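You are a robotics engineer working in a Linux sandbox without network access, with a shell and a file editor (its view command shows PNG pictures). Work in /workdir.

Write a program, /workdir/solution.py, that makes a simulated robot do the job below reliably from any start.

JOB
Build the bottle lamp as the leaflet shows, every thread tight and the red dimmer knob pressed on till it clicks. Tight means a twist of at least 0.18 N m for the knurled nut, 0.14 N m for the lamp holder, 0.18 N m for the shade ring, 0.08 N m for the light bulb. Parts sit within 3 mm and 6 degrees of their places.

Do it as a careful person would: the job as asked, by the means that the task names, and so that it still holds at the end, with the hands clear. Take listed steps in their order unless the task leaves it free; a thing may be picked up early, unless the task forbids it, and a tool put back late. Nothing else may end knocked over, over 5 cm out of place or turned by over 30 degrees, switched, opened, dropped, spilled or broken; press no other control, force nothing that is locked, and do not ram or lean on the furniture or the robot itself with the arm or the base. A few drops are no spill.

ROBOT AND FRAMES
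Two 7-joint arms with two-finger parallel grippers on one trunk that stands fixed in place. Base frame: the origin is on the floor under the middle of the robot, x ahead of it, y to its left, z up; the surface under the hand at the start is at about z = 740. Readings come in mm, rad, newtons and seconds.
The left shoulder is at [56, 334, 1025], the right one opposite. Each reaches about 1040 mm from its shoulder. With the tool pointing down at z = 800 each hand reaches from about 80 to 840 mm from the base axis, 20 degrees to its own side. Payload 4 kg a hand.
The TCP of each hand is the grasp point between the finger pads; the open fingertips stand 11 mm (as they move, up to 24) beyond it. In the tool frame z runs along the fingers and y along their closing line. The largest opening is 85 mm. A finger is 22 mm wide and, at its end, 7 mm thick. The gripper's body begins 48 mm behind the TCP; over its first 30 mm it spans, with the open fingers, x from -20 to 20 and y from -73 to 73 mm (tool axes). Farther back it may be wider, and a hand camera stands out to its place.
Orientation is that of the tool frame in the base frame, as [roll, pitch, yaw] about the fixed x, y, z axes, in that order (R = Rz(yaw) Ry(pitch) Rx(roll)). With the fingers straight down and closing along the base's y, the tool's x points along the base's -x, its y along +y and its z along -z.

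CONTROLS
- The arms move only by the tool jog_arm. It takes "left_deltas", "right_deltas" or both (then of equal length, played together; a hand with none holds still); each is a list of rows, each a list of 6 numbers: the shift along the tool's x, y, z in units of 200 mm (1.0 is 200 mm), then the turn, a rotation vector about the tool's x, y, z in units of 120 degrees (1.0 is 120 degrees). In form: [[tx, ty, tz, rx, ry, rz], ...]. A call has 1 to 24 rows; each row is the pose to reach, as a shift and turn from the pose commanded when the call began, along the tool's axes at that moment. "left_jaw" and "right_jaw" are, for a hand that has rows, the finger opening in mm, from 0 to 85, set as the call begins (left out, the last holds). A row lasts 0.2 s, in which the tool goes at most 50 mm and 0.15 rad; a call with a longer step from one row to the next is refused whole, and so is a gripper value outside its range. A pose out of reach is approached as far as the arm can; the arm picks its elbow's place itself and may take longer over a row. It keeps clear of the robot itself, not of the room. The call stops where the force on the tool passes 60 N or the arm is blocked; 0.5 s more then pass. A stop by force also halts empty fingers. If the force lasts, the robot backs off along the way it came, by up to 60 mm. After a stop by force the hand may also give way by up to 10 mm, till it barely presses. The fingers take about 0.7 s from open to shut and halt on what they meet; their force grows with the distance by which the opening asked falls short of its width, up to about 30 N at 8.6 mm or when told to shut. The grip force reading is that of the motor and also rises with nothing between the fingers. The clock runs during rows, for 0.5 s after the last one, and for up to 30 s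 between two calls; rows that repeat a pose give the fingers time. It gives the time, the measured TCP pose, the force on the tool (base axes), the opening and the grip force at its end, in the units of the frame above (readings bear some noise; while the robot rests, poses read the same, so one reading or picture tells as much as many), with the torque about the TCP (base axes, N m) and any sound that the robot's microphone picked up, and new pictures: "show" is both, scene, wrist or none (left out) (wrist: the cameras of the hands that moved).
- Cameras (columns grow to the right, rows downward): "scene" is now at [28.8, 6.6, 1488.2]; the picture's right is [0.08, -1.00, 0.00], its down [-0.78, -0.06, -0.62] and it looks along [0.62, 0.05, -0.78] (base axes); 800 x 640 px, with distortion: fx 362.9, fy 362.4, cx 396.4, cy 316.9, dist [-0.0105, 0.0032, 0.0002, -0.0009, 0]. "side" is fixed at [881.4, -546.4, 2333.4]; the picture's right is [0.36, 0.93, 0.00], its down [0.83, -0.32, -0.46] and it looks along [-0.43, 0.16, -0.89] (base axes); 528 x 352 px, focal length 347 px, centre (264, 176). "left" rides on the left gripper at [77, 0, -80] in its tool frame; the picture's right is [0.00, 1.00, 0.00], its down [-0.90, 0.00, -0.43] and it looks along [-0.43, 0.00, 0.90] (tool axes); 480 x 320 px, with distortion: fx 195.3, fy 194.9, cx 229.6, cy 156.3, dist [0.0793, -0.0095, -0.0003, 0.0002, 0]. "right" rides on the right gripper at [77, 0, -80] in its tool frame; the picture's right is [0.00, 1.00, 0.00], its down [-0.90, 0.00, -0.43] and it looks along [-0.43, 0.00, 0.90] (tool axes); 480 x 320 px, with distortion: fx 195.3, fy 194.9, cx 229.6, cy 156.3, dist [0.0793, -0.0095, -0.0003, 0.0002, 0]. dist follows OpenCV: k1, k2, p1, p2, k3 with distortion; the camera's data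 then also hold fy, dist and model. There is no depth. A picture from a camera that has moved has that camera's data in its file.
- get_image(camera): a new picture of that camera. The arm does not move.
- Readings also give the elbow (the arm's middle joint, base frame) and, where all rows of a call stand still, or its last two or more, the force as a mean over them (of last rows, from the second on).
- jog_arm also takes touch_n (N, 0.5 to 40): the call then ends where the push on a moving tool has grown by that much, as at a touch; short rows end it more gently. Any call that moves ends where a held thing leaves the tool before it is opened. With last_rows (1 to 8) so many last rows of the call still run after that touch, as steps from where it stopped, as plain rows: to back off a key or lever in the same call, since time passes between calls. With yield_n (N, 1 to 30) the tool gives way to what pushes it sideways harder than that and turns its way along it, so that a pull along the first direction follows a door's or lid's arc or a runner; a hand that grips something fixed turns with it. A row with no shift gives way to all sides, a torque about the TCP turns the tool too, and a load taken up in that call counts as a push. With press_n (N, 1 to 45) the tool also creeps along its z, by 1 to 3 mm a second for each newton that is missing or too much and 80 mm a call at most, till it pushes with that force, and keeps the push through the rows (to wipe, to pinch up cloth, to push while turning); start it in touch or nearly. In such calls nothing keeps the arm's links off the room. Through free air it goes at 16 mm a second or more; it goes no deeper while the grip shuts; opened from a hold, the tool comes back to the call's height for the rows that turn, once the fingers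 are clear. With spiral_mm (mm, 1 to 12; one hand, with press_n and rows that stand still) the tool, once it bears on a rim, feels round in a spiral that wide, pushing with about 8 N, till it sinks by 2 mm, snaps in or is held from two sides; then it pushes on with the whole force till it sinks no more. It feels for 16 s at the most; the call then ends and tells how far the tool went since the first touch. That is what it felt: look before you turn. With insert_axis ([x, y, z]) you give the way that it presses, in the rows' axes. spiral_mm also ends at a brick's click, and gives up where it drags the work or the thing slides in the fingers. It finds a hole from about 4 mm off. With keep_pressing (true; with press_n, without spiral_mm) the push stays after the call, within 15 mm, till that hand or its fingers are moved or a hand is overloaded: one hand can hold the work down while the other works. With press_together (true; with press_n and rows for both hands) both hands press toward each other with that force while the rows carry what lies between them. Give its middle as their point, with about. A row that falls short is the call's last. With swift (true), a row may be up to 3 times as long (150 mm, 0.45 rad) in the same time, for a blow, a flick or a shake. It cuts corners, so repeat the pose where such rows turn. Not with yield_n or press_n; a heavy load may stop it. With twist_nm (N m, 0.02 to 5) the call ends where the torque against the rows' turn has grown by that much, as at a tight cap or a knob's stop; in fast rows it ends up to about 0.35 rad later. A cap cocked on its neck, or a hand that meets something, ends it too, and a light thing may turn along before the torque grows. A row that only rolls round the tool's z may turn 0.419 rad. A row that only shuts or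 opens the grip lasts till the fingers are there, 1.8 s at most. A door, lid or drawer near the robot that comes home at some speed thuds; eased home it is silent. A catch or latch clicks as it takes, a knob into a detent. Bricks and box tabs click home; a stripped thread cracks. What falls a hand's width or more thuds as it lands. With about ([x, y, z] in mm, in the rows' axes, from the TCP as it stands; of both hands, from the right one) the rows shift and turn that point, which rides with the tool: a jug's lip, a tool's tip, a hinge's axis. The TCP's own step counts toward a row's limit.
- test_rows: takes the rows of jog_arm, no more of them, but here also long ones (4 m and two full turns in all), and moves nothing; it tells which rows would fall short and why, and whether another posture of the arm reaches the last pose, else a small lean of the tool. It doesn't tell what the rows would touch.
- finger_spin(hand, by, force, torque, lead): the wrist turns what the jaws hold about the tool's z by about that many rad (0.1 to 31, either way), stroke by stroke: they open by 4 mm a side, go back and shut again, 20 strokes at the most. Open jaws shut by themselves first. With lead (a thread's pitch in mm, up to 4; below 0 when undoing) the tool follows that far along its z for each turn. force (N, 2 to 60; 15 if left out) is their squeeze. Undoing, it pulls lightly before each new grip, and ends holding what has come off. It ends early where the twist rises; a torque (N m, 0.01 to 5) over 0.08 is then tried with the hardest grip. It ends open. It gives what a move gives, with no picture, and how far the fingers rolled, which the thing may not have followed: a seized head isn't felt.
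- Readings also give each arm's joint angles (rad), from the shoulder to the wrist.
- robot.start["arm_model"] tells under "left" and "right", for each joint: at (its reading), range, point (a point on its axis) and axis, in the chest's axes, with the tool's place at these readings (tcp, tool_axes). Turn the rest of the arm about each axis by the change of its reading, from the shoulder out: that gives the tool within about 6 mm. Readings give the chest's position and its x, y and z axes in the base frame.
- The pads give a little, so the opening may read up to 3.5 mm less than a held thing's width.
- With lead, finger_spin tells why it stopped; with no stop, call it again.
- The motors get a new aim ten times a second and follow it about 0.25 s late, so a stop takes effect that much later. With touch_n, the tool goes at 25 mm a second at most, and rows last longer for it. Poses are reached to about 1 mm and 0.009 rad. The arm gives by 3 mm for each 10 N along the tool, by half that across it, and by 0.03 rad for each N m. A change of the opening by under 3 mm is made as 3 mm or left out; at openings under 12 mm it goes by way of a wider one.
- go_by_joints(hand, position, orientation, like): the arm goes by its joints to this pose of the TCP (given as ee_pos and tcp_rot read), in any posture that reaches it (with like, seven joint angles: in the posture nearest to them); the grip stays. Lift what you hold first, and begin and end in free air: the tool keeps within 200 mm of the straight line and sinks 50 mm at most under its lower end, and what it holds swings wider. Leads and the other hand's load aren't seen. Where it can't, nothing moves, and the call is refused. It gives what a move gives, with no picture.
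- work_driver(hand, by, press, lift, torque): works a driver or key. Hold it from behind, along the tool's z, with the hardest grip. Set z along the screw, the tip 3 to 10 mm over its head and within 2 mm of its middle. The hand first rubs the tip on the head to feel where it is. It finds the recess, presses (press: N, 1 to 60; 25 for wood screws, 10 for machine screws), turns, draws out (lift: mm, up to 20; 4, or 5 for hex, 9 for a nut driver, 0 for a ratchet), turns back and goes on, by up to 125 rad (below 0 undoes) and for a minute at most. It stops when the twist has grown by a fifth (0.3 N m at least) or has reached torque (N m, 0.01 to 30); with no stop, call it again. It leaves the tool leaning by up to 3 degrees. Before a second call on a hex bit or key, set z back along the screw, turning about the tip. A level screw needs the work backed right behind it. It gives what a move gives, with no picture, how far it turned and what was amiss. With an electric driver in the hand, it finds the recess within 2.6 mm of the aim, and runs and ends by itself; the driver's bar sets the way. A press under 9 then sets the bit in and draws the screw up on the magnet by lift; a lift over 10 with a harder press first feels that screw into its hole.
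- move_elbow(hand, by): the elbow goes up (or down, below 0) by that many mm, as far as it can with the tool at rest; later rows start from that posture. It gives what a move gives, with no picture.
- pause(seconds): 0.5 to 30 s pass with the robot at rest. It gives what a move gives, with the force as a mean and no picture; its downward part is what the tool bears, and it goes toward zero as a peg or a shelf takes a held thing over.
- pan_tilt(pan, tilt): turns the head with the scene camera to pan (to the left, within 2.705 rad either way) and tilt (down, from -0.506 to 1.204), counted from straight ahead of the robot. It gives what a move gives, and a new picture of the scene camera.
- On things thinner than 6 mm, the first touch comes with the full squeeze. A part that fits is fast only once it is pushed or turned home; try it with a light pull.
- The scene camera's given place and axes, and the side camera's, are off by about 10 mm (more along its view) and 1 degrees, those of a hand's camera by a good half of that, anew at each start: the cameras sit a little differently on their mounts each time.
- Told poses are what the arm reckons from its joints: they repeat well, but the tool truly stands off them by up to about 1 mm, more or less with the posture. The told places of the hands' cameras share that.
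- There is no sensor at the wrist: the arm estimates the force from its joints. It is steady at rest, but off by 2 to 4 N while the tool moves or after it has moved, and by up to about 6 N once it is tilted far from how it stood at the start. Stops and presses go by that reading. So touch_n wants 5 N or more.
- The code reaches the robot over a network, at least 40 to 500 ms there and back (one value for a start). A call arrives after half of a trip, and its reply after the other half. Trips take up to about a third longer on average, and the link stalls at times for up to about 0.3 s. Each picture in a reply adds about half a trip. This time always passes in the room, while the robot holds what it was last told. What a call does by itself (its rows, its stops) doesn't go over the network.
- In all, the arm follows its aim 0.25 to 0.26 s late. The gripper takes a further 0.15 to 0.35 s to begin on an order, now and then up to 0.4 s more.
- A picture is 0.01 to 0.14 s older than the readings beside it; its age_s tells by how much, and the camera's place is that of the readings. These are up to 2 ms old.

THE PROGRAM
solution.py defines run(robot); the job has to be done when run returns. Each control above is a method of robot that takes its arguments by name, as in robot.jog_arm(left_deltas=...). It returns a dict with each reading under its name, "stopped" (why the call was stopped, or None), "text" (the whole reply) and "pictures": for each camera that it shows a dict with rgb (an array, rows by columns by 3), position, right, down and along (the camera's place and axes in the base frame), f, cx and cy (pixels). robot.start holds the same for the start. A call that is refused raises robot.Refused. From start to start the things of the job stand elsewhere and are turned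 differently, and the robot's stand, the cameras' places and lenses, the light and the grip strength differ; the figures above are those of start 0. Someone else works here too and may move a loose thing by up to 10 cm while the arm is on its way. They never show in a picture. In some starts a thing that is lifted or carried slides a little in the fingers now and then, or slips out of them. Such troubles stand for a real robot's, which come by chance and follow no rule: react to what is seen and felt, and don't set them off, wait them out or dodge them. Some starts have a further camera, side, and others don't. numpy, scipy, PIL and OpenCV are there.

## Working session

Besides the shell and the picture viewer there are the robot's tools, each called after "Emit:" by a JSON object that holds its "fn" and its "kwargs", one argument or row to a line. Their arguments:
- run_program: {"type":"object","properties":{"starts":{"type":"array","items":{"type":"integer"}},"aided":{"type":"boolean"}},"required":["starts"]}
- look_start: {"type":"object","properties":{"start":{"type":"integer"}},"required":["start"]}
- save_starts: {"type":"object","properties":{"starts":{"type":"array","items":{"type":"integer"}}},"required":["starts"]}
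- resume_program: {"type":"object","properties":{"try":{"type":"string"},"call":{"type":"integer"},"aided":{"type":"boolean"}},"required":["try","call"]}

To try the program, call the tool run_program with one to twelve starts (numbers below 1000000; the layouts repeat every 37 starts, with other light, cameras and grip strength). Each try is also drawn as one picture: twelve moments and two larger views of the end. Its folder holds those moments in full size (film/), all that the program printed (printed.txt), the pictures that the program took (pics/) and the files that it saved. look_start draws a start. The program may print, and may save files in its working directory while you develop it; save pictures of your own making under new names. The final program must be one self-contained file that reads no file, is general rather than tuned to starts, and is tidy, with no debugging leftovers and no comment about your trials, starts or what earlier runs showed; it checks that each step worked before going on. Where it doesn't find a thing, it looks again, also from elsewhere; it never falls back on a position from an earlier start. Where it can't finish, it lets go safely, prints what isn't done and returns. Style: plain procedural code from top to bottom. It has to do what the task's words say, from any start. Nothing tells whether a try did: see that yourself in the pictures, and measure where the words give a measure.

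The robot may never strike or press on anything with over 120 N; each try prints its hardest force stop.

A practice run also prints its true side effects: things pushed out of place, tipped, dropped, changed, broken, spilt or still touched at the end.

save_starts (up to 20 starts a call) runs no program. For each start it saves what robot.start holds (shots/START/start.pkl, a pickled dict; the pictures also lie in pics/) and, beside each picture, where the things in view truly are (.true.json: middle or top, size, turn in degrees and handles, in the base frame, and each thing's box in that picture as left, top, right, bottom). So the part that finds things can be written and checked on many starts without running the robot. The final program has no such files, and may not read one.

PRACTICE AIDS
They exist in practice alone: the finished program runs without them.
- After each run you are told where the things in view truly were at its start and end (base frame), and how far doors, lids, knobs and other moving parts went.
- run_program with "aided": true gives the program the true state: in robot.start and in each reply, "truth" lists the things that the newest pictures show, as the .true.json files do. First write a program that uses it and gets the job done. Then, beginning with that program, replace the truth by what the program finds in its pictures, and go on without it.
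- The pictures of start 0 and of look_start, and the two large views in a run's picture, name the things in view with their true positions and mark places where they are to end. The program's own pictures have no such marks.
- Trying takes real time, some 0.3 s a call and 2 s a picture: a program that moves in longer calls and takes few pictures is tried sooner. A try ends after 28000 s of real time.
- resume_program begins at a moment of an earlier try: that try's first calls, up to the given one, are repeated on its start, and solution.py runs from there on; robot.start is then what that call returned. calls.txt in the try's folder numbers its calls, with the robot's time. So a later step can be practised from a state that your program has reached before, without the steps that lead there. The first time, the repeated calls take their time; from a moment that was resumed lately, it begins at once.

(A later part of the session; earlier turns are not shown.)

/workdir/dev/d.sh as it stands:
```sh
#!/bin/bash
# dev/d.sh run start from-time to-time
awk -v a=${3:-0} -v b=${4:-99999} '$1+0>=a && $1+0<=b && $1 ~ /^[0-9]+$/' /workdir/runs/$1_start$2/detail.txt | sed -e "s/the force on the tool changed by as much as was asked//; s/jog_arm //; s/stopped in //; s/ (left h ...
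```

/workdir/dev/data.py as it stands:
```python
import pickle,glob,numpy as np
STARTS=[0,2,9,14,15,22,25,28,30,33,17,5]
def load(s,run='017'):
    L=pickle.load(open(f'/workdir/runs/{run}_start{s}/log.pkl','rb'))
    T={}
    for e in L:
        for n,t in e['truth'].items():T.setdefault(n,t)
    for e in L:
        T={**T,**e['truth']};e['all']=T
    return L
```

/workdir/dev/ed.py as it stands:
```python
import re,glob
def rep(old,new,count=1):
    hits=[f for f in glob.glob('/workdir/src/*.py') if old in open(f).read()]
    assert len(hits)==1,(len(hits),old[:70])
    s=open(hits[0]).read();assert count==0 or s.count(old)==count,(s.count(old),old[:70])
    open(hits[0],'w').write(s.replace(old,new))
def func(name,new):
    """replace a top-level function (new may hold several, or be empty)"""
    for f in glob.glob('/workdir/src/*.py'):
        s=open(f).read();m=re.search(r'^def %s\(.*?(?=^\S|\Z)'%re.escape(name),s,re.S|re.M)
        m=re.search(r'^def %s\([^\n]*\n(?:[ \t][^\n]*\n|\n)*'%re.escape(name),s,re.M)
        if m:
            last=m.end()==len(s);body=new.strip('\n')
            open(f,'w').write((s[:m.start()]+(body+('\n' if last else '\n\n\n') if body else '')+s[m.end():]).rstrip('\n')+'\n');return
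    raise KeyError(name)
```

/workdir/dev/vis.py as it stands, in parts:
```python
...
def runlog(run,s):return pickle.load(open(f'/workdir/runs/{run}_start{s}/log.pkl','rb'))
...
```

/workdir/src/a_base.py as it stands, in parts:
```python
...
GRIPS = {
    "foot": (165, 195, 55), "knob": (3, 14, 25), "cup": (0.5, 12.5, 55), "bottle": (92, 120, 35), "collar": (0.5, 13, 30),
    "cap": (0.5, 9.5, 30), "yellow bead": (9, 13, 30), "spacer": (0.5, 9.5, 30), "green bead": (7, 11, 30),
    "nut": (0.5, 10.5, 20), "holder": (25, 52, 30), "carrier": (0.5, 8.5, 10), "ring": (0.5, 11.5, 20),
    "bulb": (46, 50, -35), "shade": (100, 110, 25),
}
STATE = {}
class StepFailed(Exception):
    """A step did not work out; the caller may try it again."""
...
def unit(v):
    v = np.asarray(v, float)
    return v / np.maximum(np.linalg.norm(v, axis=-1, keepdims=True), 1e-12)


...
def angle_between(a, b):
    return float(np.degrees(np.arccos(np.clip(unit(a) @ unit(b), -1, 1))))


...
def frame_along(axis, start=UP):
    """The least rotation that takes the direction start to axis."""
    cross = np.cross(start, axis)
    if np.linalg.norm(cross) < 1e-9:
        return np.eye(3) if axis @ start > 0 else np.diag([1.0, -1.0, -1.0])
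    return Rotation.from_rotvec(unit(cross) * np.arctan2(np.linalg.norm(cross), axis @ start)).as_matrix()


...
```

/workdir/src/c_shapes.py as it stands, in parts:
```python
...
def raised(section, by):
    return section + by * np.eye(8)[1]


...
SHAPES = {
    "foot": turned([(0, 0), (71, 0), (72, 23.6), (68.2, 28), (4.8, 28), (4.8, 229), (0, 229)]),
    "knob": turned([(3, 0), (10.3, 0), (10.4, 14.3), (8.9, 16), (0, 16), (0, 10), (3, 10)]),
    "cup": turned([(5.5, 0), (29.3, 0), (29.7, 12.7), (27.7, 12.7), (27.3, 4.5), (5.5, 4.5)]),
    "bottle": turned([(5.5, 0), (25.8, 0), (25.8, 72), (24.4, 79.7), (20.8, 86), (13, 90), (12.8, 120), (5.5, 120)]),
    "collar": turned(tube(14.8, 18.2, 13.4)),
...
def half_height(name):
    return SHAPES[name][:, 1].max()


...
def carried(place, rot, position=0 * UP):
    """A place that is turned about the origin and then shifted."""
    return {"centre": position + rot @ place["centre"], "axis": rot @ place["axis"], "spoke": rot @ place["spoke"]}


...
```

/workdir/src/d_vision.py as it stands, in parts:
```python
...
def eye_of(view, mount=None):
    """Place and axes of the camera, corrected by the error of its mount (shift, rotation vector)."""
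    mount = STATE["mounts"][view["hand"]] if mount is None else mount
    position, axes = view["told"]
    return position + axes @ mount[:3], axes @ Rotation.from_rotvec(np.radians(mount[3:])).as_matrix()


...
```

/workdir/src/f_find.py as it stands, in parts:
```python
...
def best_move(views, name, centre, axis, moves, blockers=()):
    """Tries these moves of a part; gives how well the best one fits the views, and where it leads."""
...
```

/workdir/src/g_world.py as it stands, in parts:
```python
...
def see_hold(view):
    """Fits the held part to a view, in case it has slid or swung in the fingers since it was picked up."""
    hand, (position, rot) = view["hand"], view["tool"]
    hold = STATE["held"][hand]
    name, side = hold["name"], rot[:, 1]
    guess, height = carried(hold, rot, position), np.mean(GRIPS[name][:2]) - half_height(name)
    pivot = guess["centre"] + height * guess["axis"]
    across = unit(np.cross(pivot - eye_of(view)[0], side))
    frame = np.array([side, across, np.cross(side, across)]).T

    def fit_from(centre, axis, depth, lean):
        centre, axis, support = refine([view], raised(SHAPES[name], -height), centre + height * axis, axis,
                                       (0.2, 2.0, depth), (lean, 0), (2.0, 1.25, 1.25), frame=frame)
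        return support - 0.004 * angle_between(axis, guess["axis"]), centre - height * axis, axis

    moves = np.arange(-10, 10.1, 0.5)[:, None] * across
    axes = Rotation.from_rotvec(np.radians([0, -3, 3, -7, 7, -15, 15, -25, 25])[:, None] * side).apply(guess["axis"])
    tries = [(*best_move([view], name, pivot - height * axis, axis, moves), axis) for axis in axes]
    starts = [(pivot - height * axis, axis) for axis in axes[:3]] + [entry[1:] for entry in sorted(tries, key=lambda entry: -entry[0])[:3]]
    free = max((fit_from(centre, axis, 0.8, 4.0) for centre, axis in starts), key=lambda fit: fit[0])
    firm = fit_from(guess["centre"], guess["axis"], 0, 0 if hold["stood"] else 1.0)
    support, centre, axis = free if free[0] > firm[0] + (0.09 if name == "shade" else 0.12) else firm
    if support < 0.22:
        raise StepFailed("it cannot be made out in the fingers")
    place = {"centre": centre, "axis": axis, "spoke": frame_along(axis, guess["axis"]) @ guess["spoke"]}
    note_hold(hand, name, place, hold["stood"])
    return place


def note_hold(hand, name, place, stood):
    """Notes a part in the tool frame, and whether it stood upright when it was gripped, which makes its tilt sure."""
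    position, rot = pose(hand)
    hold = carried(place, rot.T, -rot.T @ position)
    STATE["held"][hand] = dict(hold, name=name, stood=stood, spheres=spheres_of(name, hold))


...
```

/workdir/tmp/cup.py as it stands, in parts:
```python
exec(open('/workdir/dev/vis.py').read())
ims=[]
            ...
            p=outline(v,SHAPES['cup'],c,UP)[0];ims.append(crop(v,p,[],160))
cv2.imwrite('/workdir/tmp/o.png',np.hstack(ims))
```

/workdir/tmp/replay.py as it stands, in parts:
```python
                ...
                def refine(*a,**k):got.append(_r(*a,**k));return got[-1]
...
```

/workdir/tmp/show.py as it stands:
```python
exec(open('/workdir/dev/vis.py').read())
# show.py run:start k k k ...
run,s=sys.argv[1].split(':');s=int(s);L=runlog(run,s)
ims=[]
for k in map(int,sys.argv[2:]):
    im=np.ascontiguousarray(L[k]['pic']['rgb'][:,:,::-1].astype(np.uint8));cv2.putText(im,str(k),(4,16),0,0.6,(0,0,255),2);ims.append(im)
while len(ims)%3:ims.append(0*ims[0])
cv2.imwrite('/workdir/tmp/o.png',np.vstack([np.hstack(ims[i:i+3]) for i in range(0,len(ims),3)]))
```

```bash
cd /workdir && grep -h "see_hold" runs/0{18,20,21,22,30,31}_start*/detail.txt | grep -c . ; grep "see_hold" runs/0{18,20,21,22,30,31}_start*/detail.txt | grep "SLID\|!!" | sed 's/runs\///; s/\/detail.txt: */ /; s/  */ /g' | cut -c1-190
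```

```text
709
018_start0 262 see_hold bottle moved [ 1. 0. -1.9] 0.4 deg err [0.2 1.1 2.8] tilt 0(0) !!
018_start0 578 see_hold yellow bead moved [ 1.1 -0. -1. ] 2.5 deg err [-0.1 0.6 3.3] tilt 3(7) !!
018_start0 673 see_hold yellow bead moved [ 1.4 0. -1.2] 0.4 deg err [0.1 0.8 4.9] tilt 0(2) !!
018_start0 1165 see_hold green bead moved [ 0.7 -0. -0.7] 1.0 deg err [-0.6 0.9 2.6] tilt 1(2) !!
018_start0 1292 see_hold green bead moved [ 1. -0. -2.] 5.2 deg err [0.3 1. 2.9] tilt 6(8) !!
018_start0 1340 see_hold green bead moved [ 0.7 0. -1.6] 3.3 deg err [ 0.5 -0.4 4. ] tilt 3(1) !!
018_start0 1355 see_hold green bead moved [-0.7 -0.1 0.8] 1.0 deg err [0.2 1.2 2.9] tilt 1(1) !!
018_start0 1440 see_hold green bead moved [ 3.4 -0.1 -3.7] 2.6 deg err [0.8 2.1 4.1] tilt 2(1) !!
018_start0 1486 see_hold green bead moved [-0.6 0. -0. ] 3.6 deg err [0.7 1.4 2.5] tilt 4(1) !!
018_start0 1533 see_hold green bead moved [ 0.1 -0. -0.7] 3.8 deg err [-1.5 1.2 2.6] tilt 4(1) !!
018_start5 156 see_hold knob moved [-4. -0.2 5.6] 0.2 deg err [ 6.5 0.4 -1.6] tilt 0(0) !!
018_start5 177 see_hold knob moved [-0.5 0. -0.7] 3.6 deg err [ 6.5 -0.2 -1.1] tilt 3(4) !!
018_start5 199 see_hold knob moved [ 0.1 -0.1 0.2] 3.1 deg err [ 8. -0.4 -1.5] tilt 3(3) !!
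018_start5 541 see_hold spacer moved [-3.3 -0.1 4. ] 0.1 deg err [ 0.3 2.9 -2.7] tilt 0(1) !!
018_start5 554 see_hold spacer moved [ 0. 0. -0.2] 0.1 deg err [ 1.4 2.2 -3.7] tilt 0(2) !!
018_start9 368 see_hold yellow bead moved [ 3.1 -0. -2.2] 1.2 deg err [0.2 0.7 4.6] tilt 1(1) !!
018_start9 415 see_hold yellow bead moved [ 0.1 -0.1 -0.1] 1.1 deg err [-0.8 0.5 4.1] tilt 1(2) !!
018_start9 465 see_hold yellow bead moved [ 0.1 0.1 -0.3] 1.9 deg err [0.2 0.5 3.2] tilt 2(1) !!
018_start9 549 see_hold yellow bead moved [ 1.4 -0. -1.8] 0.3 deg err [0.2 0.3 2.8] tilt 1(1) !!
018_start9 600 see_hold yellow bead moved [ 0.3 -0. -0.4] 1.8 deg err [-0. 0.6 3.4] tilt 2(1) !!
018_start9 806 see_hold yellow bead moved [-0.3 -0. -1.4] 2.1 deg err [-0.8 0.2 2.8] tilt 2(3) !!
018_start9 856 see_hold yellow bead moved [ 0.4 -0. -0.8] 1.0 deg err [-0.6 0.8 2.6] tilt 1(1) !!
018_start9 886 see_hold yellow bead moved [-0. 0. -0.1] 1.1 deg err [0.1 0.7 2.9] tilt 1(1) !!
018_start9 980 see_hold yellow bead moved [ 1.6 -0.2 -2. ] 0.8 deg err [-0.6 0.6 2.9] tilt 1(0) !!
018_start9 1034 see_hold yellow bead moved [ 0.3 -0.2 -0.5] 5.3 deg err [-0.1 0.1 2.6] tilt 5(5) !!
018_start9 1104 see_hold spacer moved [-2.2 -0.3 3.1] 0.1 deg err [ 0.3 2.1 -2.7] tilt 0(0) !!
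018_start9 1441 see_hold holder moved [ 0.8 -0. -3.2] 23.7 deg err [ 0. -1.3 0.6] tilt 24(18) !!
018_start9 1619 see_hold ring moved [-0.1 -0. -0.2] 4.6 deg err [-0.3 0.4 0.2] tilt 5(0) !!
018_start9 1803 see_hold bulb moved [0.7 0.1 2.5] 9.9 deg err [-0. -1.7 0.8] tilt 10(2) !!
018_start9 1805 see_hold bulb moved [ 0.2 0.2 -0.6] 0.1 deg err [ 0.5 -1.9 0.8] tilt 0(11) !!
020_start1 241 see_hold bottle moved [ 0.8 0.2 -1.7] 0.4 deg err [ 0.8 -0.4 2.5] tilt 0(0) !! | prior err [ 0.9 -0.3 0.6] tilt 0(0)
020_start1 460 see_hold green bead moved [ 0.5 -0. -4.2] 2.0 deg err [0.2 0.1 1.2] tilt 2(1) | prior err [ 0.1 -1.6 -2.7] tilt 0(1) SLID
020_start15 1050 see_hold bulb moved [0.2 0.7 0.2] 0.1 deg err [ 4.9 -3.1 -24.9] tilt 0(154) !! | prior err [ 4.2 -3.3 -24.8] tilt 0(154) SLID
020_start15 1117 see_hold bulb moved [0.2 0.4 0.2] 0.1 deg err [-0.7 1.7 0.6] tilt 0(9) !! | prior err [-0.8 2.2 0.6] tilt 0(9) SLID
020_start17 1188 see_hold bulb moved [-1.4 -0.1 -1.1] 8.5 deg err [1.3 1.9 1.3] tilt 8(2) !! | prior err [0.5 0.3 1.6] tilt 0(2)
020_start17 1191 see_hold bulb moved [-0.5 0. -0.4] 3.7 deg err [ 1.2 3.3 -0.2] tilt 4(10) !! | prior err [1.1 2.8 0. ] tilt 0(10) SLID
020_start22 1149 see_hold bulb moved [-1.4 -0. -1.2] 9.5 deg err [0.3 2. 1.7] tilt 9(1) !! | prior err [-0. 0.3 2.3] tilt 0(1)
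020_start22 1151 see_hold bulb moved [-0.1 -0.1 -0.1] 0.1 deg err [-0.1 3.1 0.1] tilt 0(9) !! | prior err [-0.2 3. 0.2] tilt 1(9) SLID
020_start3 361 see_hold yellow bead moved [ 1.8 0. -2.9] 0.3 deg err [-0.2 -0.3 3.5] tilt 0(1) !! | prior err [ 0.3 -0.2 0.2] tilt 0(1)
020_start3 1126 see_hold bulb moved [-1.7 0.1 -1.1] 9.0 deg err [-2.5 1.6 2.5] tilt 9(2) !! | prior err [-0.5 1.2 2.3] tilt 0(2)
020_start3 1127 see_hold bulb moved [ 0. -0. 0.] 0.0 deg err [-2.1 1.1 0.8] tilt 0(8) !! | prior err [-2.1 1.1 0.8] tilt 0(8) SLID
020_start3 1311 see_hold shade moved [ 2.6 0.5 -0.4] 1.3 deg err [ 0.3 -0.2 1.8] tilt 1(3) | prior err [-0.3 -2.2 0.2] tilt 0(3) SLID
020_start33 510 see_hold spacer moved [-0.2 0. -0.1] 5.7 deg err [0.1 0.2 0.6] tilt 6(0) !! | prior err [0.1 0.4 0.5] tilt 0(0)
020_start4 1258 see_hold bulb moved [-0.1 0.1 -0.1] 0.5 deg err [0.1 0.6 0.6] tilt 1(7) !! | prior err [0.1 0.8 0.6] tilt 0(7) SLID
020_start7 745 see_hold holder moved [-0.4 -0.1 -0.3] 0.8 deg err [ 0.6 -1.9 -0. ] tilt 1(1) | prior err [ 0.9 -2.1 0.4] tilt 0(1) SLID
020_start8 401 see_hold yellow bead moved [ 2. -0. -2.2] 1.2 deg err [ 0.4 -0.5 2.6] tilt 1(0) !! | prior err [ 0.5 -1.1 -0.3] tilt 0(0)
020_start8 492 see_hold green bead moved [ 0.3 -0.1 -3.7] 2.0 deg err [-0. 0.5 2.7] tilt 2(0) !! | prior err [ 1.6 0.5 -0.6] tilt 0(0)
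021_start14 1214 see_hold bulb moved [-0.1 -0. 4.2] 12.5 deg err [ 1.7 2.1 -0.6] tilt 12(7) !! | prior err [ 1.4 -2. 0.2] tilt 0(7) SLID
021_start14 1217 see_hold bulb moved [-0. -0. -0.] 0.1 deg err [ 1.7 2. -0.9] tilt 0(6) !! | prior err [ 1.7 2.1 -0.9] tilt 0(6) SLID
021_start25 962 see_hold ring moved [-0.7 -0. -0.5] 0.0 deg err [-0.4 0.1 4.7] tilt 0(0) !! | prior err [0.1 0.8 4.4] tilt 0(0) SLID
021_start25 1283 see_hold shade moved [ 1.6 0.1 -2.8] 0.5 deg err [ 0. -0.4 3.5] tilt 0(0) !! | prior err [ 0.5 -0.5 0.3] tilt 0(0)
021_start26 320 see_hold collar moved [-2.9 -0. -2.3] 1.4 deg err [ 1. 0.8 -3.7] tilt 1(5) !! | prior err [-0.3 -2.6 -4.2] tilt 0(5) SLID
021_start26 446 see_hold spacer moved [-1.3 0.1 -1.1] 0.0 deg err [-0.2 0.6 -2.2] tilt 0(0) | prior err [ 1.1 0.5 -3.3] tilt 0(0) SLID
021_start26 1333 see_hold shade moved [-0.9 -0.1 -1.4] 1.6 deg err [-0.9 0.2 3.3] tilt 2(2) !! | prior err [0.3 0.9 2.5] tilt 0(2) SLID
021_start28 1282 see_hold bulb moved [0.5 0.1 0.4] 0.2 deg err [-2.2 -0.6 -0.4] tilt 0(10) !! | prior err [-2.1 -0.8 0.2] tilt 0(10) SLID
021_start28 1303 see_hold bulb moved [ 0. 0. -0.1] 0.2 deg err [-2. -1.8 -0.6] tilt 0(10) !! | prior err [-2. -1.8 -0.6] tilt 0(10) SLID
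021_start33 253 see_hold cup moved [-2.1 -0.1 1.6] 0.9 deg err [ 1.8 2.1 -1. ] tilt 1(0) !! | prior err [-0.2 0.4 -1.1] tilt 0(0)
021_start6 116 see_hold knob moved [-0.4 0.1 0.1] 6.5 deg err [ 0.1 -0.4 -0.4] tilt 6(0) !! | prior err [ 0. -0.1 -0.1] tilt 0(0)
022_start16 500 see_hold spacer moved [-1. -0. 1.] 3.1 deg err [-0.2 -1.4 1.6] tilt 3(0) | prior err [-0.2 -0.4 2.6] tilt 0(0) SLID
022_start16 1214 see_hold bulb moved [-1.9 -0. 1.8] 1.8 deg err [ 0.2 -2.8 -0.3] tilt 2(2) !! | prior err [-1.2 -0.6 -0.2] tilt 0(2)
022_start24 317 see_hold collar moved [-4.1 0.1 1. ] 3.3 deg err [ 0. -1.4 -2.2] tilt 3(0) | prior err [ 3. -1.7 0.7] tilt 0(0) SLID
022_start29 492 see_hold green bead moved [-2.2 -0. -2.2] 2.1 deg err [-0.3 0. -0.4] tilt 2(0) | prior err [-0.8 3. -1.1] tilt 0(0) SLID
030_start13 127 see_hold knob moved [-0.5 0. 1.6] 9.7 deg err [ 0.9 -2. -0.6] tilt 80(90) !! | prior err [ 0.9 -0.4 -0.1] tilt 90(90)
030_start2 101 see_hold knob moved [ 0.1 -0.1 1.5] 13.2 deg err [-0. 1.2 -0.5] tilt 77(90) !! | prior err [-0.1 -0.3 -0.4] tilt 90(90)
030_start2 303 see_hold cup moved [-0. -0. 2.] 0.1 deg err [ 0.8 -2.2 0.8] tilt 90(90) !! | prior err [ 0.9 -0.2 0.7] tilt 90(90)
030_start2 366 see_hold cup moved [-0.1 0.2 -0.1] 0.0 deg err [0.5 0.7 0. ] tilt 0(180) !! | prior err [0.6 0.6 0.1] tilt 0(180) SLID
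030_start34 1275 see_hold carrier moved [-0.2 -0. -0.2] 0.0 deg err [0. 2.1 2.2] tilt 90(90) | prior err [0. 2.3 2. ] tilt 90(90) SLID
030_start34 1344 see_hold carrier moved [-0.2 0. -0.1] 0.0 deg err [-0.1 2.6 2.6] tilt 90(90) !! | prior err [-0.1 2.5 2.8] tilt 90(90) SLID
030_start35 118 see_hold knob moved [-0.3 -0. 1.3] 7.8 deg err [ 0.9 -0.9 0.9] tilt 98(90) !! | prior err [0.9 0.4 0.6] tilt 90(90)
030_start35 390 see_hold cup moved [1.3 0.1 4.8] 1.2 deg err [-0.1 2. 1.4] tilt 89(90) | prior err [ 0. -2.7 2.8] tilt 90(90) SLID
031_start0 171 see_hold cup moved [-0.5 0. -0.1] 1.6 deg err [-0.9 -1.6 2.5] tilt 89(90) !! | prior err [-0.9 -1.7 2.1] tilt 90(90)
031_start0 1303 see_hold bulb moved [ 1.9 -0.1 -5.5] 24.8 deg err [-3.3 -2.9 1.7] tilt 25(9) !! | prior err [-1.9 1.2 -2.2] tilt 0(9) SLID
031_start0 1306 see_hold bulb moved [ 0.4 -0.2 0.4] 0.0 deg err [-2.9 -3.5 -1.1] tilt 0(26) !! | prior err [-3.1 -3.6 -0.4] tilt 0(26) SLID
031_start13 253 see_hold cup moved [-1.4 0.1 2.4] 0.9 deg err [-0.3 2.7 0.9] tilt 89(90) !! | prior err [-0.2 0.3 -0.5] tilt 90(90)
031_start35 578 see_hold yellow bead moved [0.4 0.2 0.3] 0.7 deg err [1.4 1.3 0. ] tilt 1(1) | prior err [1.8 1.7 0.1] tilt 0(1) SLID
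031_start35 1397 see_hold bulb moved [-0.4 -0.3 -0.1] 0.7 deg err [0.2 0.7 2.7] tilt 1(3) !! | prior err [-0.1 0.5 2.4] tilt 0(3)
031_start36 875 see_hold holder moved [-1.2 -0.1 -1. ] 0.7 deg err [ 0.5 -0.8 1.1] tilt 1(2) | prior err [ 0.4 -2.3 1.7] tilt 0(2) SLID
031_start5 759 see_hold green bead moved [-0.7 -0. -2.7] 1.5 deg err [-0. 0.9 -1.3] tilt 1(1) | prior err [-0.3 -1.1 -3.3] tilt 0(1) SLID
```

```bash
cd /workdir && export OMP_NUM_THREADS=1 OPENBLAS_NUM_THREADS=1 && cp -r src src_bak6 && ls -d runs/0{20,21,22,30,31}_* | sed 's/runs\///; s/_start/:/' | tr '\n' ' ' > tmp/logs.txt; cat tmp/logs.txt; echo; ONLY=bulb python3 tmp/replay.py hold $(cat tmp/logs.txt) > tmp/bulb_old.txt 2>&1; 
cat > tmp/e1.py <<'E'
exec(open('/workdir/dev/ed.py').read())
func('see_hold','''
def see_hold(view):
    """Fits the held part to a view, in case it has slid or swung in the fingers; the round bulb may also have rolled sideways."""
    hand, (position, rot) = view["hand"], view["tool"]
    hold = STATE["held"][hand]
    name, side, rolls = hold["name"], rot[:, 1], hold["name"] == "bulb"
    guess, height = carried(hold, rot, position), np.mean(GRIPS[name][:2]) - half_height(name)
    pivot = guess["centre"] + height * guess["axis"]
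    across = unit(np.cross(pivot - eye_of(view)[0], side))
    frame = np.array([side, across, np.cross(side, across)]).T

    def swung(axis, about, angles):
        return Rotation.from_rotvec(np.radians(angles)[:, None] * unit(about)).apply(axis)

    def fit_from(centre, axis, depth, lean):
        centre, axis, support = refine([view], raised(SHAPES[name], -height), centre + height * axis, axis,
                                       (0.2, 2.0, depth), (lean, 2.0 * rolls), (2.0, 1.25, 1.25), frame=frame)
        return support - 0.004 * angle_between(axis, guess["axis"]), centre - height * axis, axis

    axes = swung(guess["axis"], np.cross(side, guess["axis"]), np.arange(-15, 16, 3) if rolls else [0])
    firm = max((fit_from(pivot - height * axis, axis, 0, 0 if hold["stood"] else 1.0) for axis in axes), key=lambda fit: fit[0])
    moves = np.arange(-10, 10.1, 0.5)[:, None] * across
    axes = swung(firm[2] if rolls else guess["axis"], side, [0, -3, 3, -7, 7, -15, 15, -25, 25])
    tries = [(*best_move([view], name, pivot - height * axis, axis, moves), axis) for axis in axes]
    starts = [(pivot - height * axis, axis) for axis in axes[:3]] + [entry[1:] for entry in sorted(tries, key=lambda entry: -entry[0])[:3]]
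    free = max((fit_from(centre, axis, 0.8, 4.0) for centre, axis in starts), key=lambda fit: fit[0])
    support, centre, axis = free if free[0] > firm[0] + (0.09 if name == "shade" else 0.12) else firm
    if support < 0.22:
        raise StepFailed("it cannot be made out in the fingers")
    place = {"centre": centre, "axis": axis, "spoke": frame_along(axis, guess["axis"]) @ guess["spoke"]}
    note_hold(hand, name, place, hold["stood"])
    return place
''')
E
python3 tmp/e1.py; ONLY=bulb python3 tmp/replay.py hold $(cat tmp/logs.txt) > tmp/bulb_new.txt 2>&1; paste -d'\n' <(cut -c1-150 tmp/bulb_old.txt) /dev/null | grep . | wc -l; paste <(sed 's/bulb *hold prior//; s/| [0-9.]* alt.*//' tmp/bulb_old.txt) <(sed 's/.*| fit/ NEW/; s/| [0-9.]* alt.*//' tmp/bulb_new.txt) | sed 's/  */ /g' | column -t -s'|' | cut -c1-150
```

```text
020:1 020:10 020:15 020:17 020:22 020:28 020:3 020:33 020:4 020:6 020:7 020:8 021:12 021:14 021:15 021:17 021:19 021:20 021:25 021:26 021:28 021:30 021:33 021:6 022:11 022:13 022:16 022:18 022:2 022:21 022:23 022:24 022:27 022:29 022:31 022:32 030:13 030:2 030:34 030:35 031:0 031:13 031:2 031:35 031:36 031:5 
47bash: column: command not found
```

```bash
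cd /workdir && paste <(sed 's/bulb *hold prior//; s/| [0-9.]* alt.*//' tmp/bulb_old.txt) <(sed 's/.*| fit/| NEW/; s/| [0-9.]* alt.*//' tmp/bulb_new.txt) | sed 's/[ \t][ \t]*/ /g' | cut -c1-150
```

```text
1#76 0.2 0.5 1.3 t -1 | fit 0.7 0.6 1.2 t -1 | NEW 0.6 -1.8 1.4 t 10 !! 
10#71 -0.6 0.8 1.3 t -3 | fit -0.9 0.2 1.2 t -2 | NEW 0.9 -0.6 1.3 t 6 !! 
15#71 4.2 -3.3 -24.8 t-154 !! | fit 4.5 -3.0 -24.9 t-154 !! | NEW 3.9 -2.5 -24.8 t-151 !! 
15#81 -0.8 2.2 0.6 t -9 !! | fit -0.6 1.8 0.6 t -8 !! | NEW -0.7 1.6 0.6 t -8 !! 
17#68 0.5 0.3 1.6 t -2 | fit 0.5 0.2 0.0 t -0 | NEW 2.7 -1.5 0.3 t 10 !! 
17#69 1.1 2.8 0.0 t-10 !! | fit 0.7 2.4 -1.5 t -9 !! | NEW -0.4 3.7 -1.3 t -2 !! 
22#74 -0.0 0.3 2.3 t -1 | fit -0.1 -0.4 0.3 t -1 | NEW 2.1 -3.3 1.0 t 15 !! 
22#75 -0.2 3.0 0.2 t -8 !! | fit -0.0 3.4 -1.0 t -6 !! | NEW 0.9 3.3 0.1 t -5 !! 
3#75 -0.5 1.2 2.3 t -2 | fit 0.1 0.9 0.8 t 1 | NEW 1.2 3.9 2.6 t 11 !! 
3#76 -2.1 1.1 0.8 t -8 !! | fit -2.4 1.2 -0.2 t -5 !! | NEW -2.3 3.2 0.9 t 1 !! 
4#79 0.2 -0.7 0.3 t -2 | fit 0.9 1.0 -1.4 t 3 | NEW 1.3 0.8 -1.3 t 3 
4#80 0.1 0.8 0.6 t -7 !! | fit 0.3 1.1 -0.8 t -7 !! | NEW -0.0 0.6 0.6 t -6 !! 
7#68 0.7 -1.4 -0.7 t -1 | fit 0.8 -1.5 -0.8 t -1 | NEW 1.4 -0.2 -0.7 t 6 !! 
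8#71 1.4 0.6 1.2 t -3 | fit 0.8 0.8 1.3 t -3 | NEW 0.9 0.9 1.3 t -3 
12#68 0.2 0.4 -0.7 t -1 | fit 0.2 0.6 -0.4 t -1 | NEW 0.4 0.5 -0.4 t -0 
14#79 1.4 -2.0 0.2 t -7 !! | fit 1.7 2.1 -0.6 t 5 !! | NEW 3.0 2.3 -0.5 t 8 !! 
14#80 1.7 2.1 -0.9 t -6 !! | fit 1.7 2.0 -0.9 t -6 !! | NEW 3.0 1.9 -0.9 t 0 !! 
15#71 -0.8 0.1 1.1 t -0 | fit 1.1 -0.4 1.3 t 1 | NEW -0.9 -0.0 1.3 t -0 
19#71 0.4 1.5 1.4 t -5 | fit 0.8 1.4 0.8 t -4 | NEW 0.9 1.1 1.0 t -3 
20#74 -0.1 0.7 0.1 t 0 | fit -0.1 0.6 -0.5 t 1 | NEW 0.0 0.7 -0.6 t 1 
25#68 0.3 1.0 1.2 t -2 | fit 0.1 1.0 1.5 t -2 | NEW -0.5 0.7 1.5 t 2 
26#68 -0.3 0.5 1.3 t 0 | fit -0.2 0.4 -0.4 t 2 | NEW -0.8 2.7 -0.3 t 9 !! 
28#77 -2.1 -0.8 0.2 t-10 !! | fit -2.2 -0.6 -0.4 t-10 !! | NEW -1.1 0.8 -0.3 t -2 
28#78 -2.0 -1.8 -0.6 t-10 !! | fit -2.0 -1.8 -0.6 t-10 !! | NEW -0.8 -0.4 -0.5 t -2 
30#73 0.3 0.7 -0.0 t -5 | fit 0.6 0.3 0.9 t -5 | NEW -0.4 -0.6 0.9 t 1 
33#71 1.0 0.7 0.7 t -2 | fit 0.7 0.6 0.6 t -2 | NEW -0.4 0.9 0.5 t 2 
6#81 -0.7 -0.1 0.6 t -1 | fit -0.8 -0.4 1.6 t -1 | NEW -0.8 -0.4 1.5 t -2 
11#68 -0.8 0.6 -0.8 t -5 | fit -0.5 0.4 -0.2 t -4 | NEW -0.1 0.8 -0.2 t -2 
16#74 -1.2 -0.6 -0.2 t -2 | fit 0.2 -2.8 -0.3 t -0 !! | NEW 0.3 -3.0 -0.4 t 0 !! 
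18#69 0.4 -0.3 1.0 t -1 | fit 0.2 -0.2 1.4 t -0 | NEW 1.4 -1.9 0.8 t 1 !! 
21#70 -0.2 0.0 0.0 t -1 | fit -0.0 -0.0 0.2 t -1 | NEW -0.0 -0.1 0.2 t -0 
23#68 0.5 0.3 0.8 t -3 | fit 0.7 0.8 -0.0 t -3 | NEW 0.7 1.1 -0.1 t -1 
23#73 0.1 1.9 -0.2 t -1 | fit 0.1 1.8 -0.1 t 0 | NEW 0.6 2.5 0.1 t 3 !! 
24#74 0.8 1.1 0.8 t -1 | fit 0.5 0.9 0.9 t 1 | NEW 0.7 1.0 0.9 t 0 
27#72 0.5 0.0 0.7 t -1 | fit 0.2 0.2 0.8 t -1 | NEW 0.3 0.2 0.9 t 0 
29#71 0.1 0.4 0.1 t -1 | fit 0.3 0.1 -0.2 t -0 | NEW 0.2 0.1 -0.2 t -0 
31#74 1.2 -1.0 2.5 t -1 | fit 1.2 -1.0 2.2 t -1 | NEW 1.4 -1.0 2.3 t -0 
32#71 0.2 -0.6 1.1 t -2 | fit 0.4 -0.5 0.7 t -2 | NEW 0.4 -0.5 0.7 t -2 
34#122 -0.0 -0.2 0.0 t -1 | fit 0.3 0.3 0.7 t 2 | NEW 0.3 0.2 0.7 t 2 
0#88 -1.9 1.2 -2.2 t -9 !! | fit -3.3 -2.9 1.7 t 16 !! | NEW -0.2 0.3 0.6 t -1 
0#89 -3.1 -3.6 -0.4 t-26 !! | fit -2.9 -3.5 -1.1 t-26 !! | NEW -2.7 -3.6 -1.0 t-25 !! 
0#102 -0.1 -0.1 2.0 t -1 | fit -0.0 0.1 1.5 t 0 | NEW 0.2 -0.1 1.5 t 0 
13#88 -0.3 -0.6 -0.2 t -1 | fit 0.0 -0.3 -0.3 t -0 | NEW 0.0 -0.3 -0.4 t -1 
2#88 0.5 1.3 0.1 t -2 | fit 0.4 1.0 0.5 t -2 | NEW 0.2 0.8 0.6 t -1 
35#88 -0.1 0.5 2.4 t -3 | fit 0.2 0.7 2.7 t -2 !! | NEW 0.4 0.2 2.6 t -1 !! 
36#89 0.2 0.1 2.3 t -4 | fit 0.1 0.2 2.0 t -4 | NEW 1.0 0.0 2.0 t -1 
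5#91 0.1 -0.0 -0.0 t -2 | fit -0.0 -0.0 0.0 t -2 | NEW -0.6 -0.1 0.0 t 1 
```

```bash
cd /workdir && export OMP_NUM_THREADS=1 OPENBLAS_NUM_THREADS=1 && cat > tmp/multi.py <<'E'
exec(open('/workdir/dev/vis.py').read())
ims=[]
for a in sys.argv[1:]:
    run,s,k=a.split(':');e=runlog(run,int(s))[int(k)]
    im=np.ascontiguousarray(e['pic']['rgb'][110:320,130:340,::-1].astype(np.uint8));im=cv2.resize(im,None,fx=1.5,fy=1.5);cv2.putText(im,a,(4,16),0,0.6,(0,0,255),2);ims.append(im)
while len(ims)%4:ims.append(0*ims[0])
cv2.imwrite('/workdir/tmp/o.png',np.vstack([np.hstack(ims[i:i+4]) for i in range(0,len(ims),4)]))
E
python3 tmp/multi.py 020:1:76 020:10:71 020:22:74 020:7:68 021:26:68 021:28:77 022:18:69 022:16:74; grep -h "plan_grasp" runs/0{22,30,31}_start*/detail.txt | head -0; for d in runs/0{21,22,30,31}_start*; do awk '/STEP bulb/,/STEP shade/' $d/detail.txt | grep -o "phi [-0-9]*" | tr '\n' ' '; done
```

```text
phi -30 phi 80 phi 130 phi 120 phi -40 phi -70 phi -50 phi -40 phi 70 phi -30 phi -30 phi -40 phi -70 phi -40 phi -40 phi -50 phi -30 phi -70 phi -70 phi -40 phi -40 phi -40 phi -50 phi -70 phi -70 phi -50 phi -70 phi -70 phi -30 phi -40 phi -70 phi 90 phi -30 phi -30 phi -30 phi -30 
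```

View /workdir/tmp/o.png

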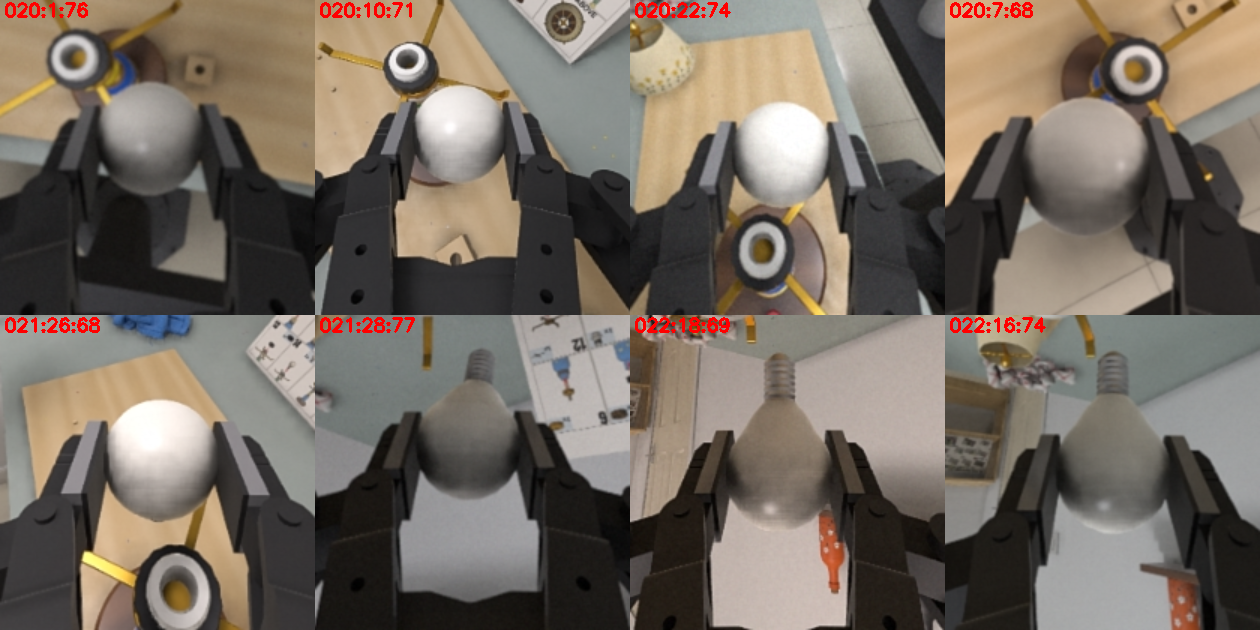

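```bash
cd /workdir && export OMP_NUM_THREADS=1 OPENBLAS_NUM_THREADS=1 && cat > tmp/e2.py <<'E'
exec(open('/workdir/dev/ed.py').read())
rep('''    """Fits the held part to a view, in case it has slid or swung in the fingers; the round bulb may also have rolled sideways."""''',
'''    """Fits the held part to a view, in case it has slid or swung in the fingers since it was picked up.

    The round bulb may also have rolled sideways, which shows unless its globe hides its thread.
    """''')
rep('''    name, side, rolls = hold["name"], rot[:, 1], hold["name"] == "bulb"
''','''    name, side = hold["name"], rot[:, 1]
''')
rep('''    frame = np.array([side, across, np.cross(side, across)]).T

    def swung''','''    frame = np.array([side, across, np.cross(side, across)]).T
    rolls = name == "bulb" and angle_between(eye_of(view)[0] - pivot, guess["axis"]) > 45

    def swung''')
E
python3 tmp/e2.py; ONLY=bulb python3 tmp/replay.py hold $(cat tmp/logs.txt) > tmp/bulb_new.txt 2>&1; paste <(sed 's/bulb *hold prior//; s/| [0-9.]* alt.*//' tmp/bulb_old.txt) <(sed 's/.*| fit/| NEW/; s/| [0-9.]* alt.*//' tmp/bulb_new.txt) | sed 's/[ \t][ \t]*/ /g' | cut -c1-150 | grep '!!'; dev/d.sh 031 36 1440 1500; dev/d.sh 031 0 1565 1600
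```

```text
15#71 4.2 -3.3 -24.8 t-154 !! | fit 4.5 -3.0 -24.9 t-154 !! | NEW 4.5 -3.0 -24.9 t-154 !! 
15#81 -0.8 2.2 0.6 t -9 !! | fit -0.6 1.8 0.6 t -8 !! | NEW -0.6 1.8 0.6 t -8 !! 
17#69 1.1 2.8 0.0 t-10 !! | fit 0.7 2.4 -1.5 t -9 !! | NEW 0.7 2.4 -1.5 t -9 !! 
22#75 -0.2 3.0 0.2 t -8 !! | fit -0.0 3.4 -1.0 t -6 !! | NEW -0.0 3.4 -1.0 t -6 !! 
3#76 -2.1 1.1 0.8 t -8 !! | fit -2.4 1.2 -0.2 t -5 !! | NEW -2.4 1.2 -0.2 t -5 !! 
4#80 0.1 0.8 0.6 t -7 !! | fit 0.3 1.1 -0.8 t -7 !! | NEW 0.3 1.1 -0.8 t -7 !! 
14#79 1.4 -2.0 0.2 t -7 !! | fit 1.7 2.1 -0.6 t 5 !! | NEW 1.7 2.1 -0.6 t 5 !! 
14#80 1.7 2.1 -0.9 t -6 !! | fit 1.7 2.0 -0.9 t -6 !! | NEW 1.7 2.0 -0.9 t -6 !! 
28#77 -2.1 -0.8 0.2 t-10 !! | fit -2.2 -0.6 -0.4 t-10 !! | NEW -1.1 0.8 -0.3 t -2 
28#78 -2.0 -1.8 -0.6 t-10 !! | fit -2.0 -1.8 -0.6 t-10 !! | NEW -0.8 -0.4 -0.5 t -2 
16#74 -1.2 -0.6 -0.2 t -2 | fit 0.2 -2.8 -0.3 t -0 !! | NEW 0.3 -3.0 -0.4 t 0 !! 
18#69 0.4 -0.3 1.0 t -1 | fit 0.2 -0.2 1.4 t -0 | NEW 1.4 -1.9 0.8 t 1 !! 
23#73 0.1 1.9 -0.2 t -1 | fit 0.1 1.8 -0.1 t 0 | NEW 0.6 2.5 0.1 t 3 !! 
0#88 -1.9 1.2 -2.2 t -9 !! | fit -3.3 -2.9 1.7 t 16 !! | NEW -0.2 0.3 0.6 t -1 
0#89 -3.1 -3.6 -0.4 t-26 !! | fit -2.9 -3.5 -1.1 t-26 !! | NEW -2.7 -3.6 -1.0 t-25 !! 
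35#88 -0.1 0.5 2.4 t -3 | fit 0.2 0.7 2.7 t -2 !! | NEW 0.4 0.2 2.6 t -1 !! 
 1440 look #95 l [ 584. 220. 1002.] [ 60. -10. -0.] 
 1440 inspect foot score 0.36 err [ 0.8 -1.7 0.5] tilt 0(0) 
 1445 look #96 l [ 563. 83. 1090.] [-40. 10. 0.] 
 1445 find_shaft True 52.1 at -33 -33.0 
 1449 look #97 l [737. -75. 944.] [-80. 60. -0.] 
 1449 inspect shade score 0.54 err [ 0.9 -2. 0. ] tilt 0(0) 
 1449 plan_grasp plan_placing right merit 2.8 phi 30 tool [-37. 30. 0.] jaw 34 
 1462 look #98 r [ 758. -209. 901.] [-36. 30. -0.] 
 1462 track False shade score 0.54 err [ 0.9 -2. 0. ] tilt 0(0) 
 1462 FAILED shade: it is no longer where it was ['fit_part', 'fit_part', 'put_on', 'fetch', 'pick']
 1467 look #99 r [ 721. -283. 982.] [-120. -10. -0.] 
 1467 inspect shade score 0.48 err [-1.1 -0.1 0. ] tilt 0(0) 
 1467 plan_grasp plan_placing right merit 5.8 phi 30 tool [-46. 30. 0.] jaw 34 
 1472 look #100 r [ 757. -208. 902.] [-46. 30. -0.] 
 1472 track True shade score 0.35 err [-0.4 0. 0. ] tilt 0(0) 
 1477 grip True w 18.1 
 1486 look #101 r [ 390. 111. 1206.] [54. 30. -0.] 
 1486 see_hold shade moved [-0.4 0.1 -0.3] 0.0 deg err [0.1 0.3 0.5] tilt 0(0) | prior err [0.3 0.8 0.4] tilt 0(0)
 1486 see_lamp err [0.6 1.1 0.5] tilt 0(0) 
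 1490 touch row 19 [520.8, 113.2, 1113.8] F [-1.5, -1.3, 0.1] w 18.1
 1494 lower_part True underside 995.0 
 1499 look #102 r [ 486. 86. 1240.] [40. 30. -0.] 
 1499 see_lamp err [1.2 1.5 0.5] tilt 0(0) 
 1499 see_on_lamp rise 0.0 shade err [0.2 1.9 0. ] tilt 0(0) true [995.0, 1111.0] 
 1499 STEP hands
 1568 look #110 l [ 691. -134. 944.] [-80. 60. 0.] 
 1568 inspect shade score 0.48 err [0.5 0.5 0. ] tilt 0(0) 
 1568 plan_grasp plan_placing right merit -0.9 phi 30 tool [65. 30. 0.] jaw 34 
 1580 look #111 r [ 713. -278. 901.] [66. 30. -0.] 
 1580 track False shade score 0.48 err [0.5 0.5 0. ] tilt 0(0) 
 1580 FAILED shade: it is no longer where it was ['fit_part', 'fit_part', 'put_on', 'fetch', 'pick']
 1583 look #112 r [ 612. -360. 945.] [40. 60. -0.] 
 1583 inspect shade score 0.49 err [1.4 1.5 0. ] tilt 0(0) 
 1583 plan_grasp plan_placing right merit 2.1 phi 20 tool [55. 20. 0.] jaw 34 
 1589 look #113 r [ 717. -273. 902.] [55. 20. 0.] 
 1589 track True shade score 0.37 err [0.7 0.8 0. ] tilt 0(0) 
 1595 grip True w 17.9 
 1600 look #114 r [ 516. -66. 1207.] [67. 20. -0.] 
 1600 see_hold shade moved [ 0.7 -0.7 -1.4] 0.1 deg err [-0.1 1.2 1.9] tilt 0(0) | prior err [0.5 0.8 0.3] tilt 0(0)
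 1600 see_lamp err [0.3 1. 0.5] tilt 0(0) 
```

```bash
cd /workdir && export OMP_NUM_THREADS=1 OPENBLAS_NUM_THREADS=1 && ONLY=shade python3 tmp/replay.py track $(cat tmp/logs.txt) 2>&1 | sed 's/  */ /g' | sort -k5 -n | head -14; python3 tmp/show.py 031:36 98 100 101; cat src/f_find.py | sed -n 1,110p
```

```text
27#77 shade track False 0.07 0.31 0.8 0.6 0.0 t 0
6#86 shade track False 0.09 0.28 1.2 -3.7 0.0 t 0 !!
19#76 shade track False 0.10 0.40 2.1 0.3 0.0 t 0
8#76 shade track True 0.10 0.61 1.2 -0.1 0.0 t 0
0#111 shade track False 0.11 0.60 0.5 0.5 0.0 t 0
32#76 shade track True 0.11 0.63 0.3 0.5 0.0 t 0
36#98 shade track False 0.12 0.31 0.9 -2.0 0.0 t 0
21#75 shade track True 0.14 0.61 0.8 -0.9 0.0 t 0
23#78 shade track True 0.14 0.58 1.4 1.2 0.0 t 0
15#76 shade track True 0.15 0.71 -0.1 -0.2 0.8 t 1
25#73 shade track True 0.16 0.66 0.7 0.2 0.0 t 0
30#78 shade track True 0.16 0.60 -0.5 0.3 0.0 t 0
10#76 shade track True 0.17 0.55 0.4 0.3 0.0 t 0
22#80 shade track True 0.17 0.65 0.1 0.2 -0.2 t -0


# ---------------------------------------------------------------- finding things in pictures

def top_view(views, material, middle, half, height):
    """A grid on the table and how much of a material the views show at that height above it."""
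    ticks = [np.arange(-span, span + 1, 3.0) for span in half]
    flat = middle[:2] + np.stack(np.meshgrid(*ticks, indexing="ij"), -1)
    grid = np.concatenate([flat, rest_height(flat)[..., None] + height], -1)
    total, weight = 0.0, 0.02
    for view in views:
        share = in_sight(view, grid) * np.minimum(1, 350 / np.linalg.norm(grid - eye_of(view)[0], axis=-1)) ** 3
        total, weight = total + share * sample(material_map(view, material), project(view, grid)), weight + share
    return grid, (total / weight).astype(np.float32)


def find_leaflet(views):
    """Finds the line on which the leaflet stands."""
    grid, paper = top_view(views, "white", on_board(270, 150), (210, 480), 3.0)
    local = grid[:61, :161, :2] - grid[30, 80, :2]
    best = (-np.inf,)
    for yaw in np.arange(-24.0, 24.1, 1.5):
        behind, along = local @ level(yaw)[:2], local @ level(yaw + 90)[:2]
        kernel = (np.abs(behind) < 18) * (np.abs(along) < 205) * np.sign(behind)
        votes = cv2.filter2D(paper, -1, kernel.astype(np.float32), borderType=cv2.BORDER_CONSTANT)
        best = max(best, (votes.max(), yaw, votes.argmax()))
    set_frame("leaflet", *grid.reshape(-1, 3)[best[2], :2], best[1])


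def on_table(points):
    """Which points lie on the open part of the table."""
    x, y = seen_from("board", points)
    behind, along = seen_from("leaflet", points)
    return (x > -208) & (x < 330) & (np.abs(y) < np.where(x > 70, 495, 630)) & ((behind < -8) | (np.abs(along) > 300))


def rest_height(points):
    """Height of whatever a small thing would lie on at these points."""
    heights = floor_height(points)
    if "foot" in STATE["parts"]:
        heights = np.where(apart(points, STATE["parts"]["foot"]["centre"]) < 70, FOOT_TOP, heights)
    return heights


def candidates(views, name, tilt, middle, half, count):
    """The places where the views best show a patch of this part's colour and size."""
    standing = tilt in (0, 180)
    height = 28.0 if name == "foot" else min(reach_along(name, leaning(0, tilt), -UP) * (1.6 if standing else 1.0), 65.0)
    size = radius_of(name) if standing else np.sqrt(radius_of(name) * half_height(name))
    grid, shown = top_view(views, LOOKS[name][0], middle, half, height)
    ticks = np.arange(-int(size / 3 + 5), int(size / 3 + 5) + 1) * 3.0
    radii = np.hypot(ticks, ticks[:, None])
    hole = SHAPES[name][:, 0].min() if standing and name != "shade" else 0.0
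    inside, around = (radii < size) & (radii > hole - 1), (radii > size + 3) & (radii < size + 13)
    votes = cv2.filter2D(shown, -1, (inside / inside.sum() - 0.7 * around / around.sum()).astype(np.float32)) * on_table(grid)
    found = []
    while len(found) < count and votes.max() > 0.12:
        peak = grid.reshape(-1, 3)[votes.argmax()]
        found.append((float(votes.max()), peak))
        votes[apart(grid, peak) < 1.3 * size + 6] = 0
    return found


def evidence(view, name, centre, axis, moves, blockers=()):
    """How much of a part the view shows, and for each move of the part how well its colour and its edges fit."""
    inner, areas = surface(view, SHAPES[name], centre, axis, blockers)
    points, outward, behind = outline(view, SHAPES[name], centre, axis, blockers, 3.0)
    if areas.sum() < 0.15 or len(points) < 5:
        return 0.0, np.zeros(len(moves)), np.zeros(len(moves))
    middle = areas @ inner / areas.sum()
    shifts = project(view, middle + moves) - project(view, middle)
    shown = material_map(view, LOOKS[name][0])
    colour = sample(shown, project(view, inner) + shifts[:, None]) @ areas / areas.sum()
    pixels, normals = in_picture(view, points, outward)
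    normals *= np.sign(((project(view, points + outward) - pixels) * normals).sum(1))[:, None]
    if behind.any():
        colour *= 1 - 0.7 * sample(shown, (pixels + 3.0 * normals)[behind] + shifts[:, None]).mean(1)
    weight = areas.sum() * min(1.0, 250 / np.linalg.norm(eye_of(view)[0] - centre)) ** 2
    return weight, colour, edge_votes(view, pixels + shifts[:, None], normals)


def best_move(views, name, centre, axis, moves, blockers=()):
    """Tries these moves of a part; gives how well the best one fits the views, and where it leads."""
    total, weights = 0.0, 0.03
    for view in views:
        weight, colour, edges = evidence(view, name, centre, axis, moves, blockers)
        total, weights = total + weight * colour * (0.3 + edges), weights + weight
    return float(total.max() / weights), centre + moves[total.argmax()]


def level_moves(radius):
    return np.pad(disc(radius, radius / 7), ((0, 0), (0, 1)))


def rated(views, name, centre, axis, blockers=()):
    """A place with how well it suits the views (0 to 1): its edges, its score, and its merit, which also counts its size."""
    total, edges, length, weights = 0.0, 0.0, 0.0, 0.0
    for view in views:
        weight, colour, _ = evidence(view, name, centre, axis, np.zeros((1, 3)), blockers)
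        if weight:
            points, outward, _ = outline(view, SHAPES[name], centre, axis, blockers)
            found = trace(view, points, outward, 1.5)
            sharp = np.mean(found[2] * (np.abs(misfit(view, points, found)) < 0.9 * found[2]))
            total, edges, weights = total + weight * colour[0] * (0.15 + 0.85 * sharp), edges + weight * sharp, weights + weight
            length += weight * len(points) * np.linalg.norm(eye_of(view)[0] - centre) / view["focal"][0]
    score = total / (weights + 0.03) * (1.0 if on_table(centre) else 0.3)
    flipped = axis[2] < -0.7 and name not in SYMMETRIC and name not in STATE["fallen"]
    merit = score * (length / (weights + 1e-9) / 100) ** 0.25 * (0.75 if flipped else 1.0)
    return dict(lying(centre, axis), edges=edges / (weights + 0.03), score=score, merit=merit)
```

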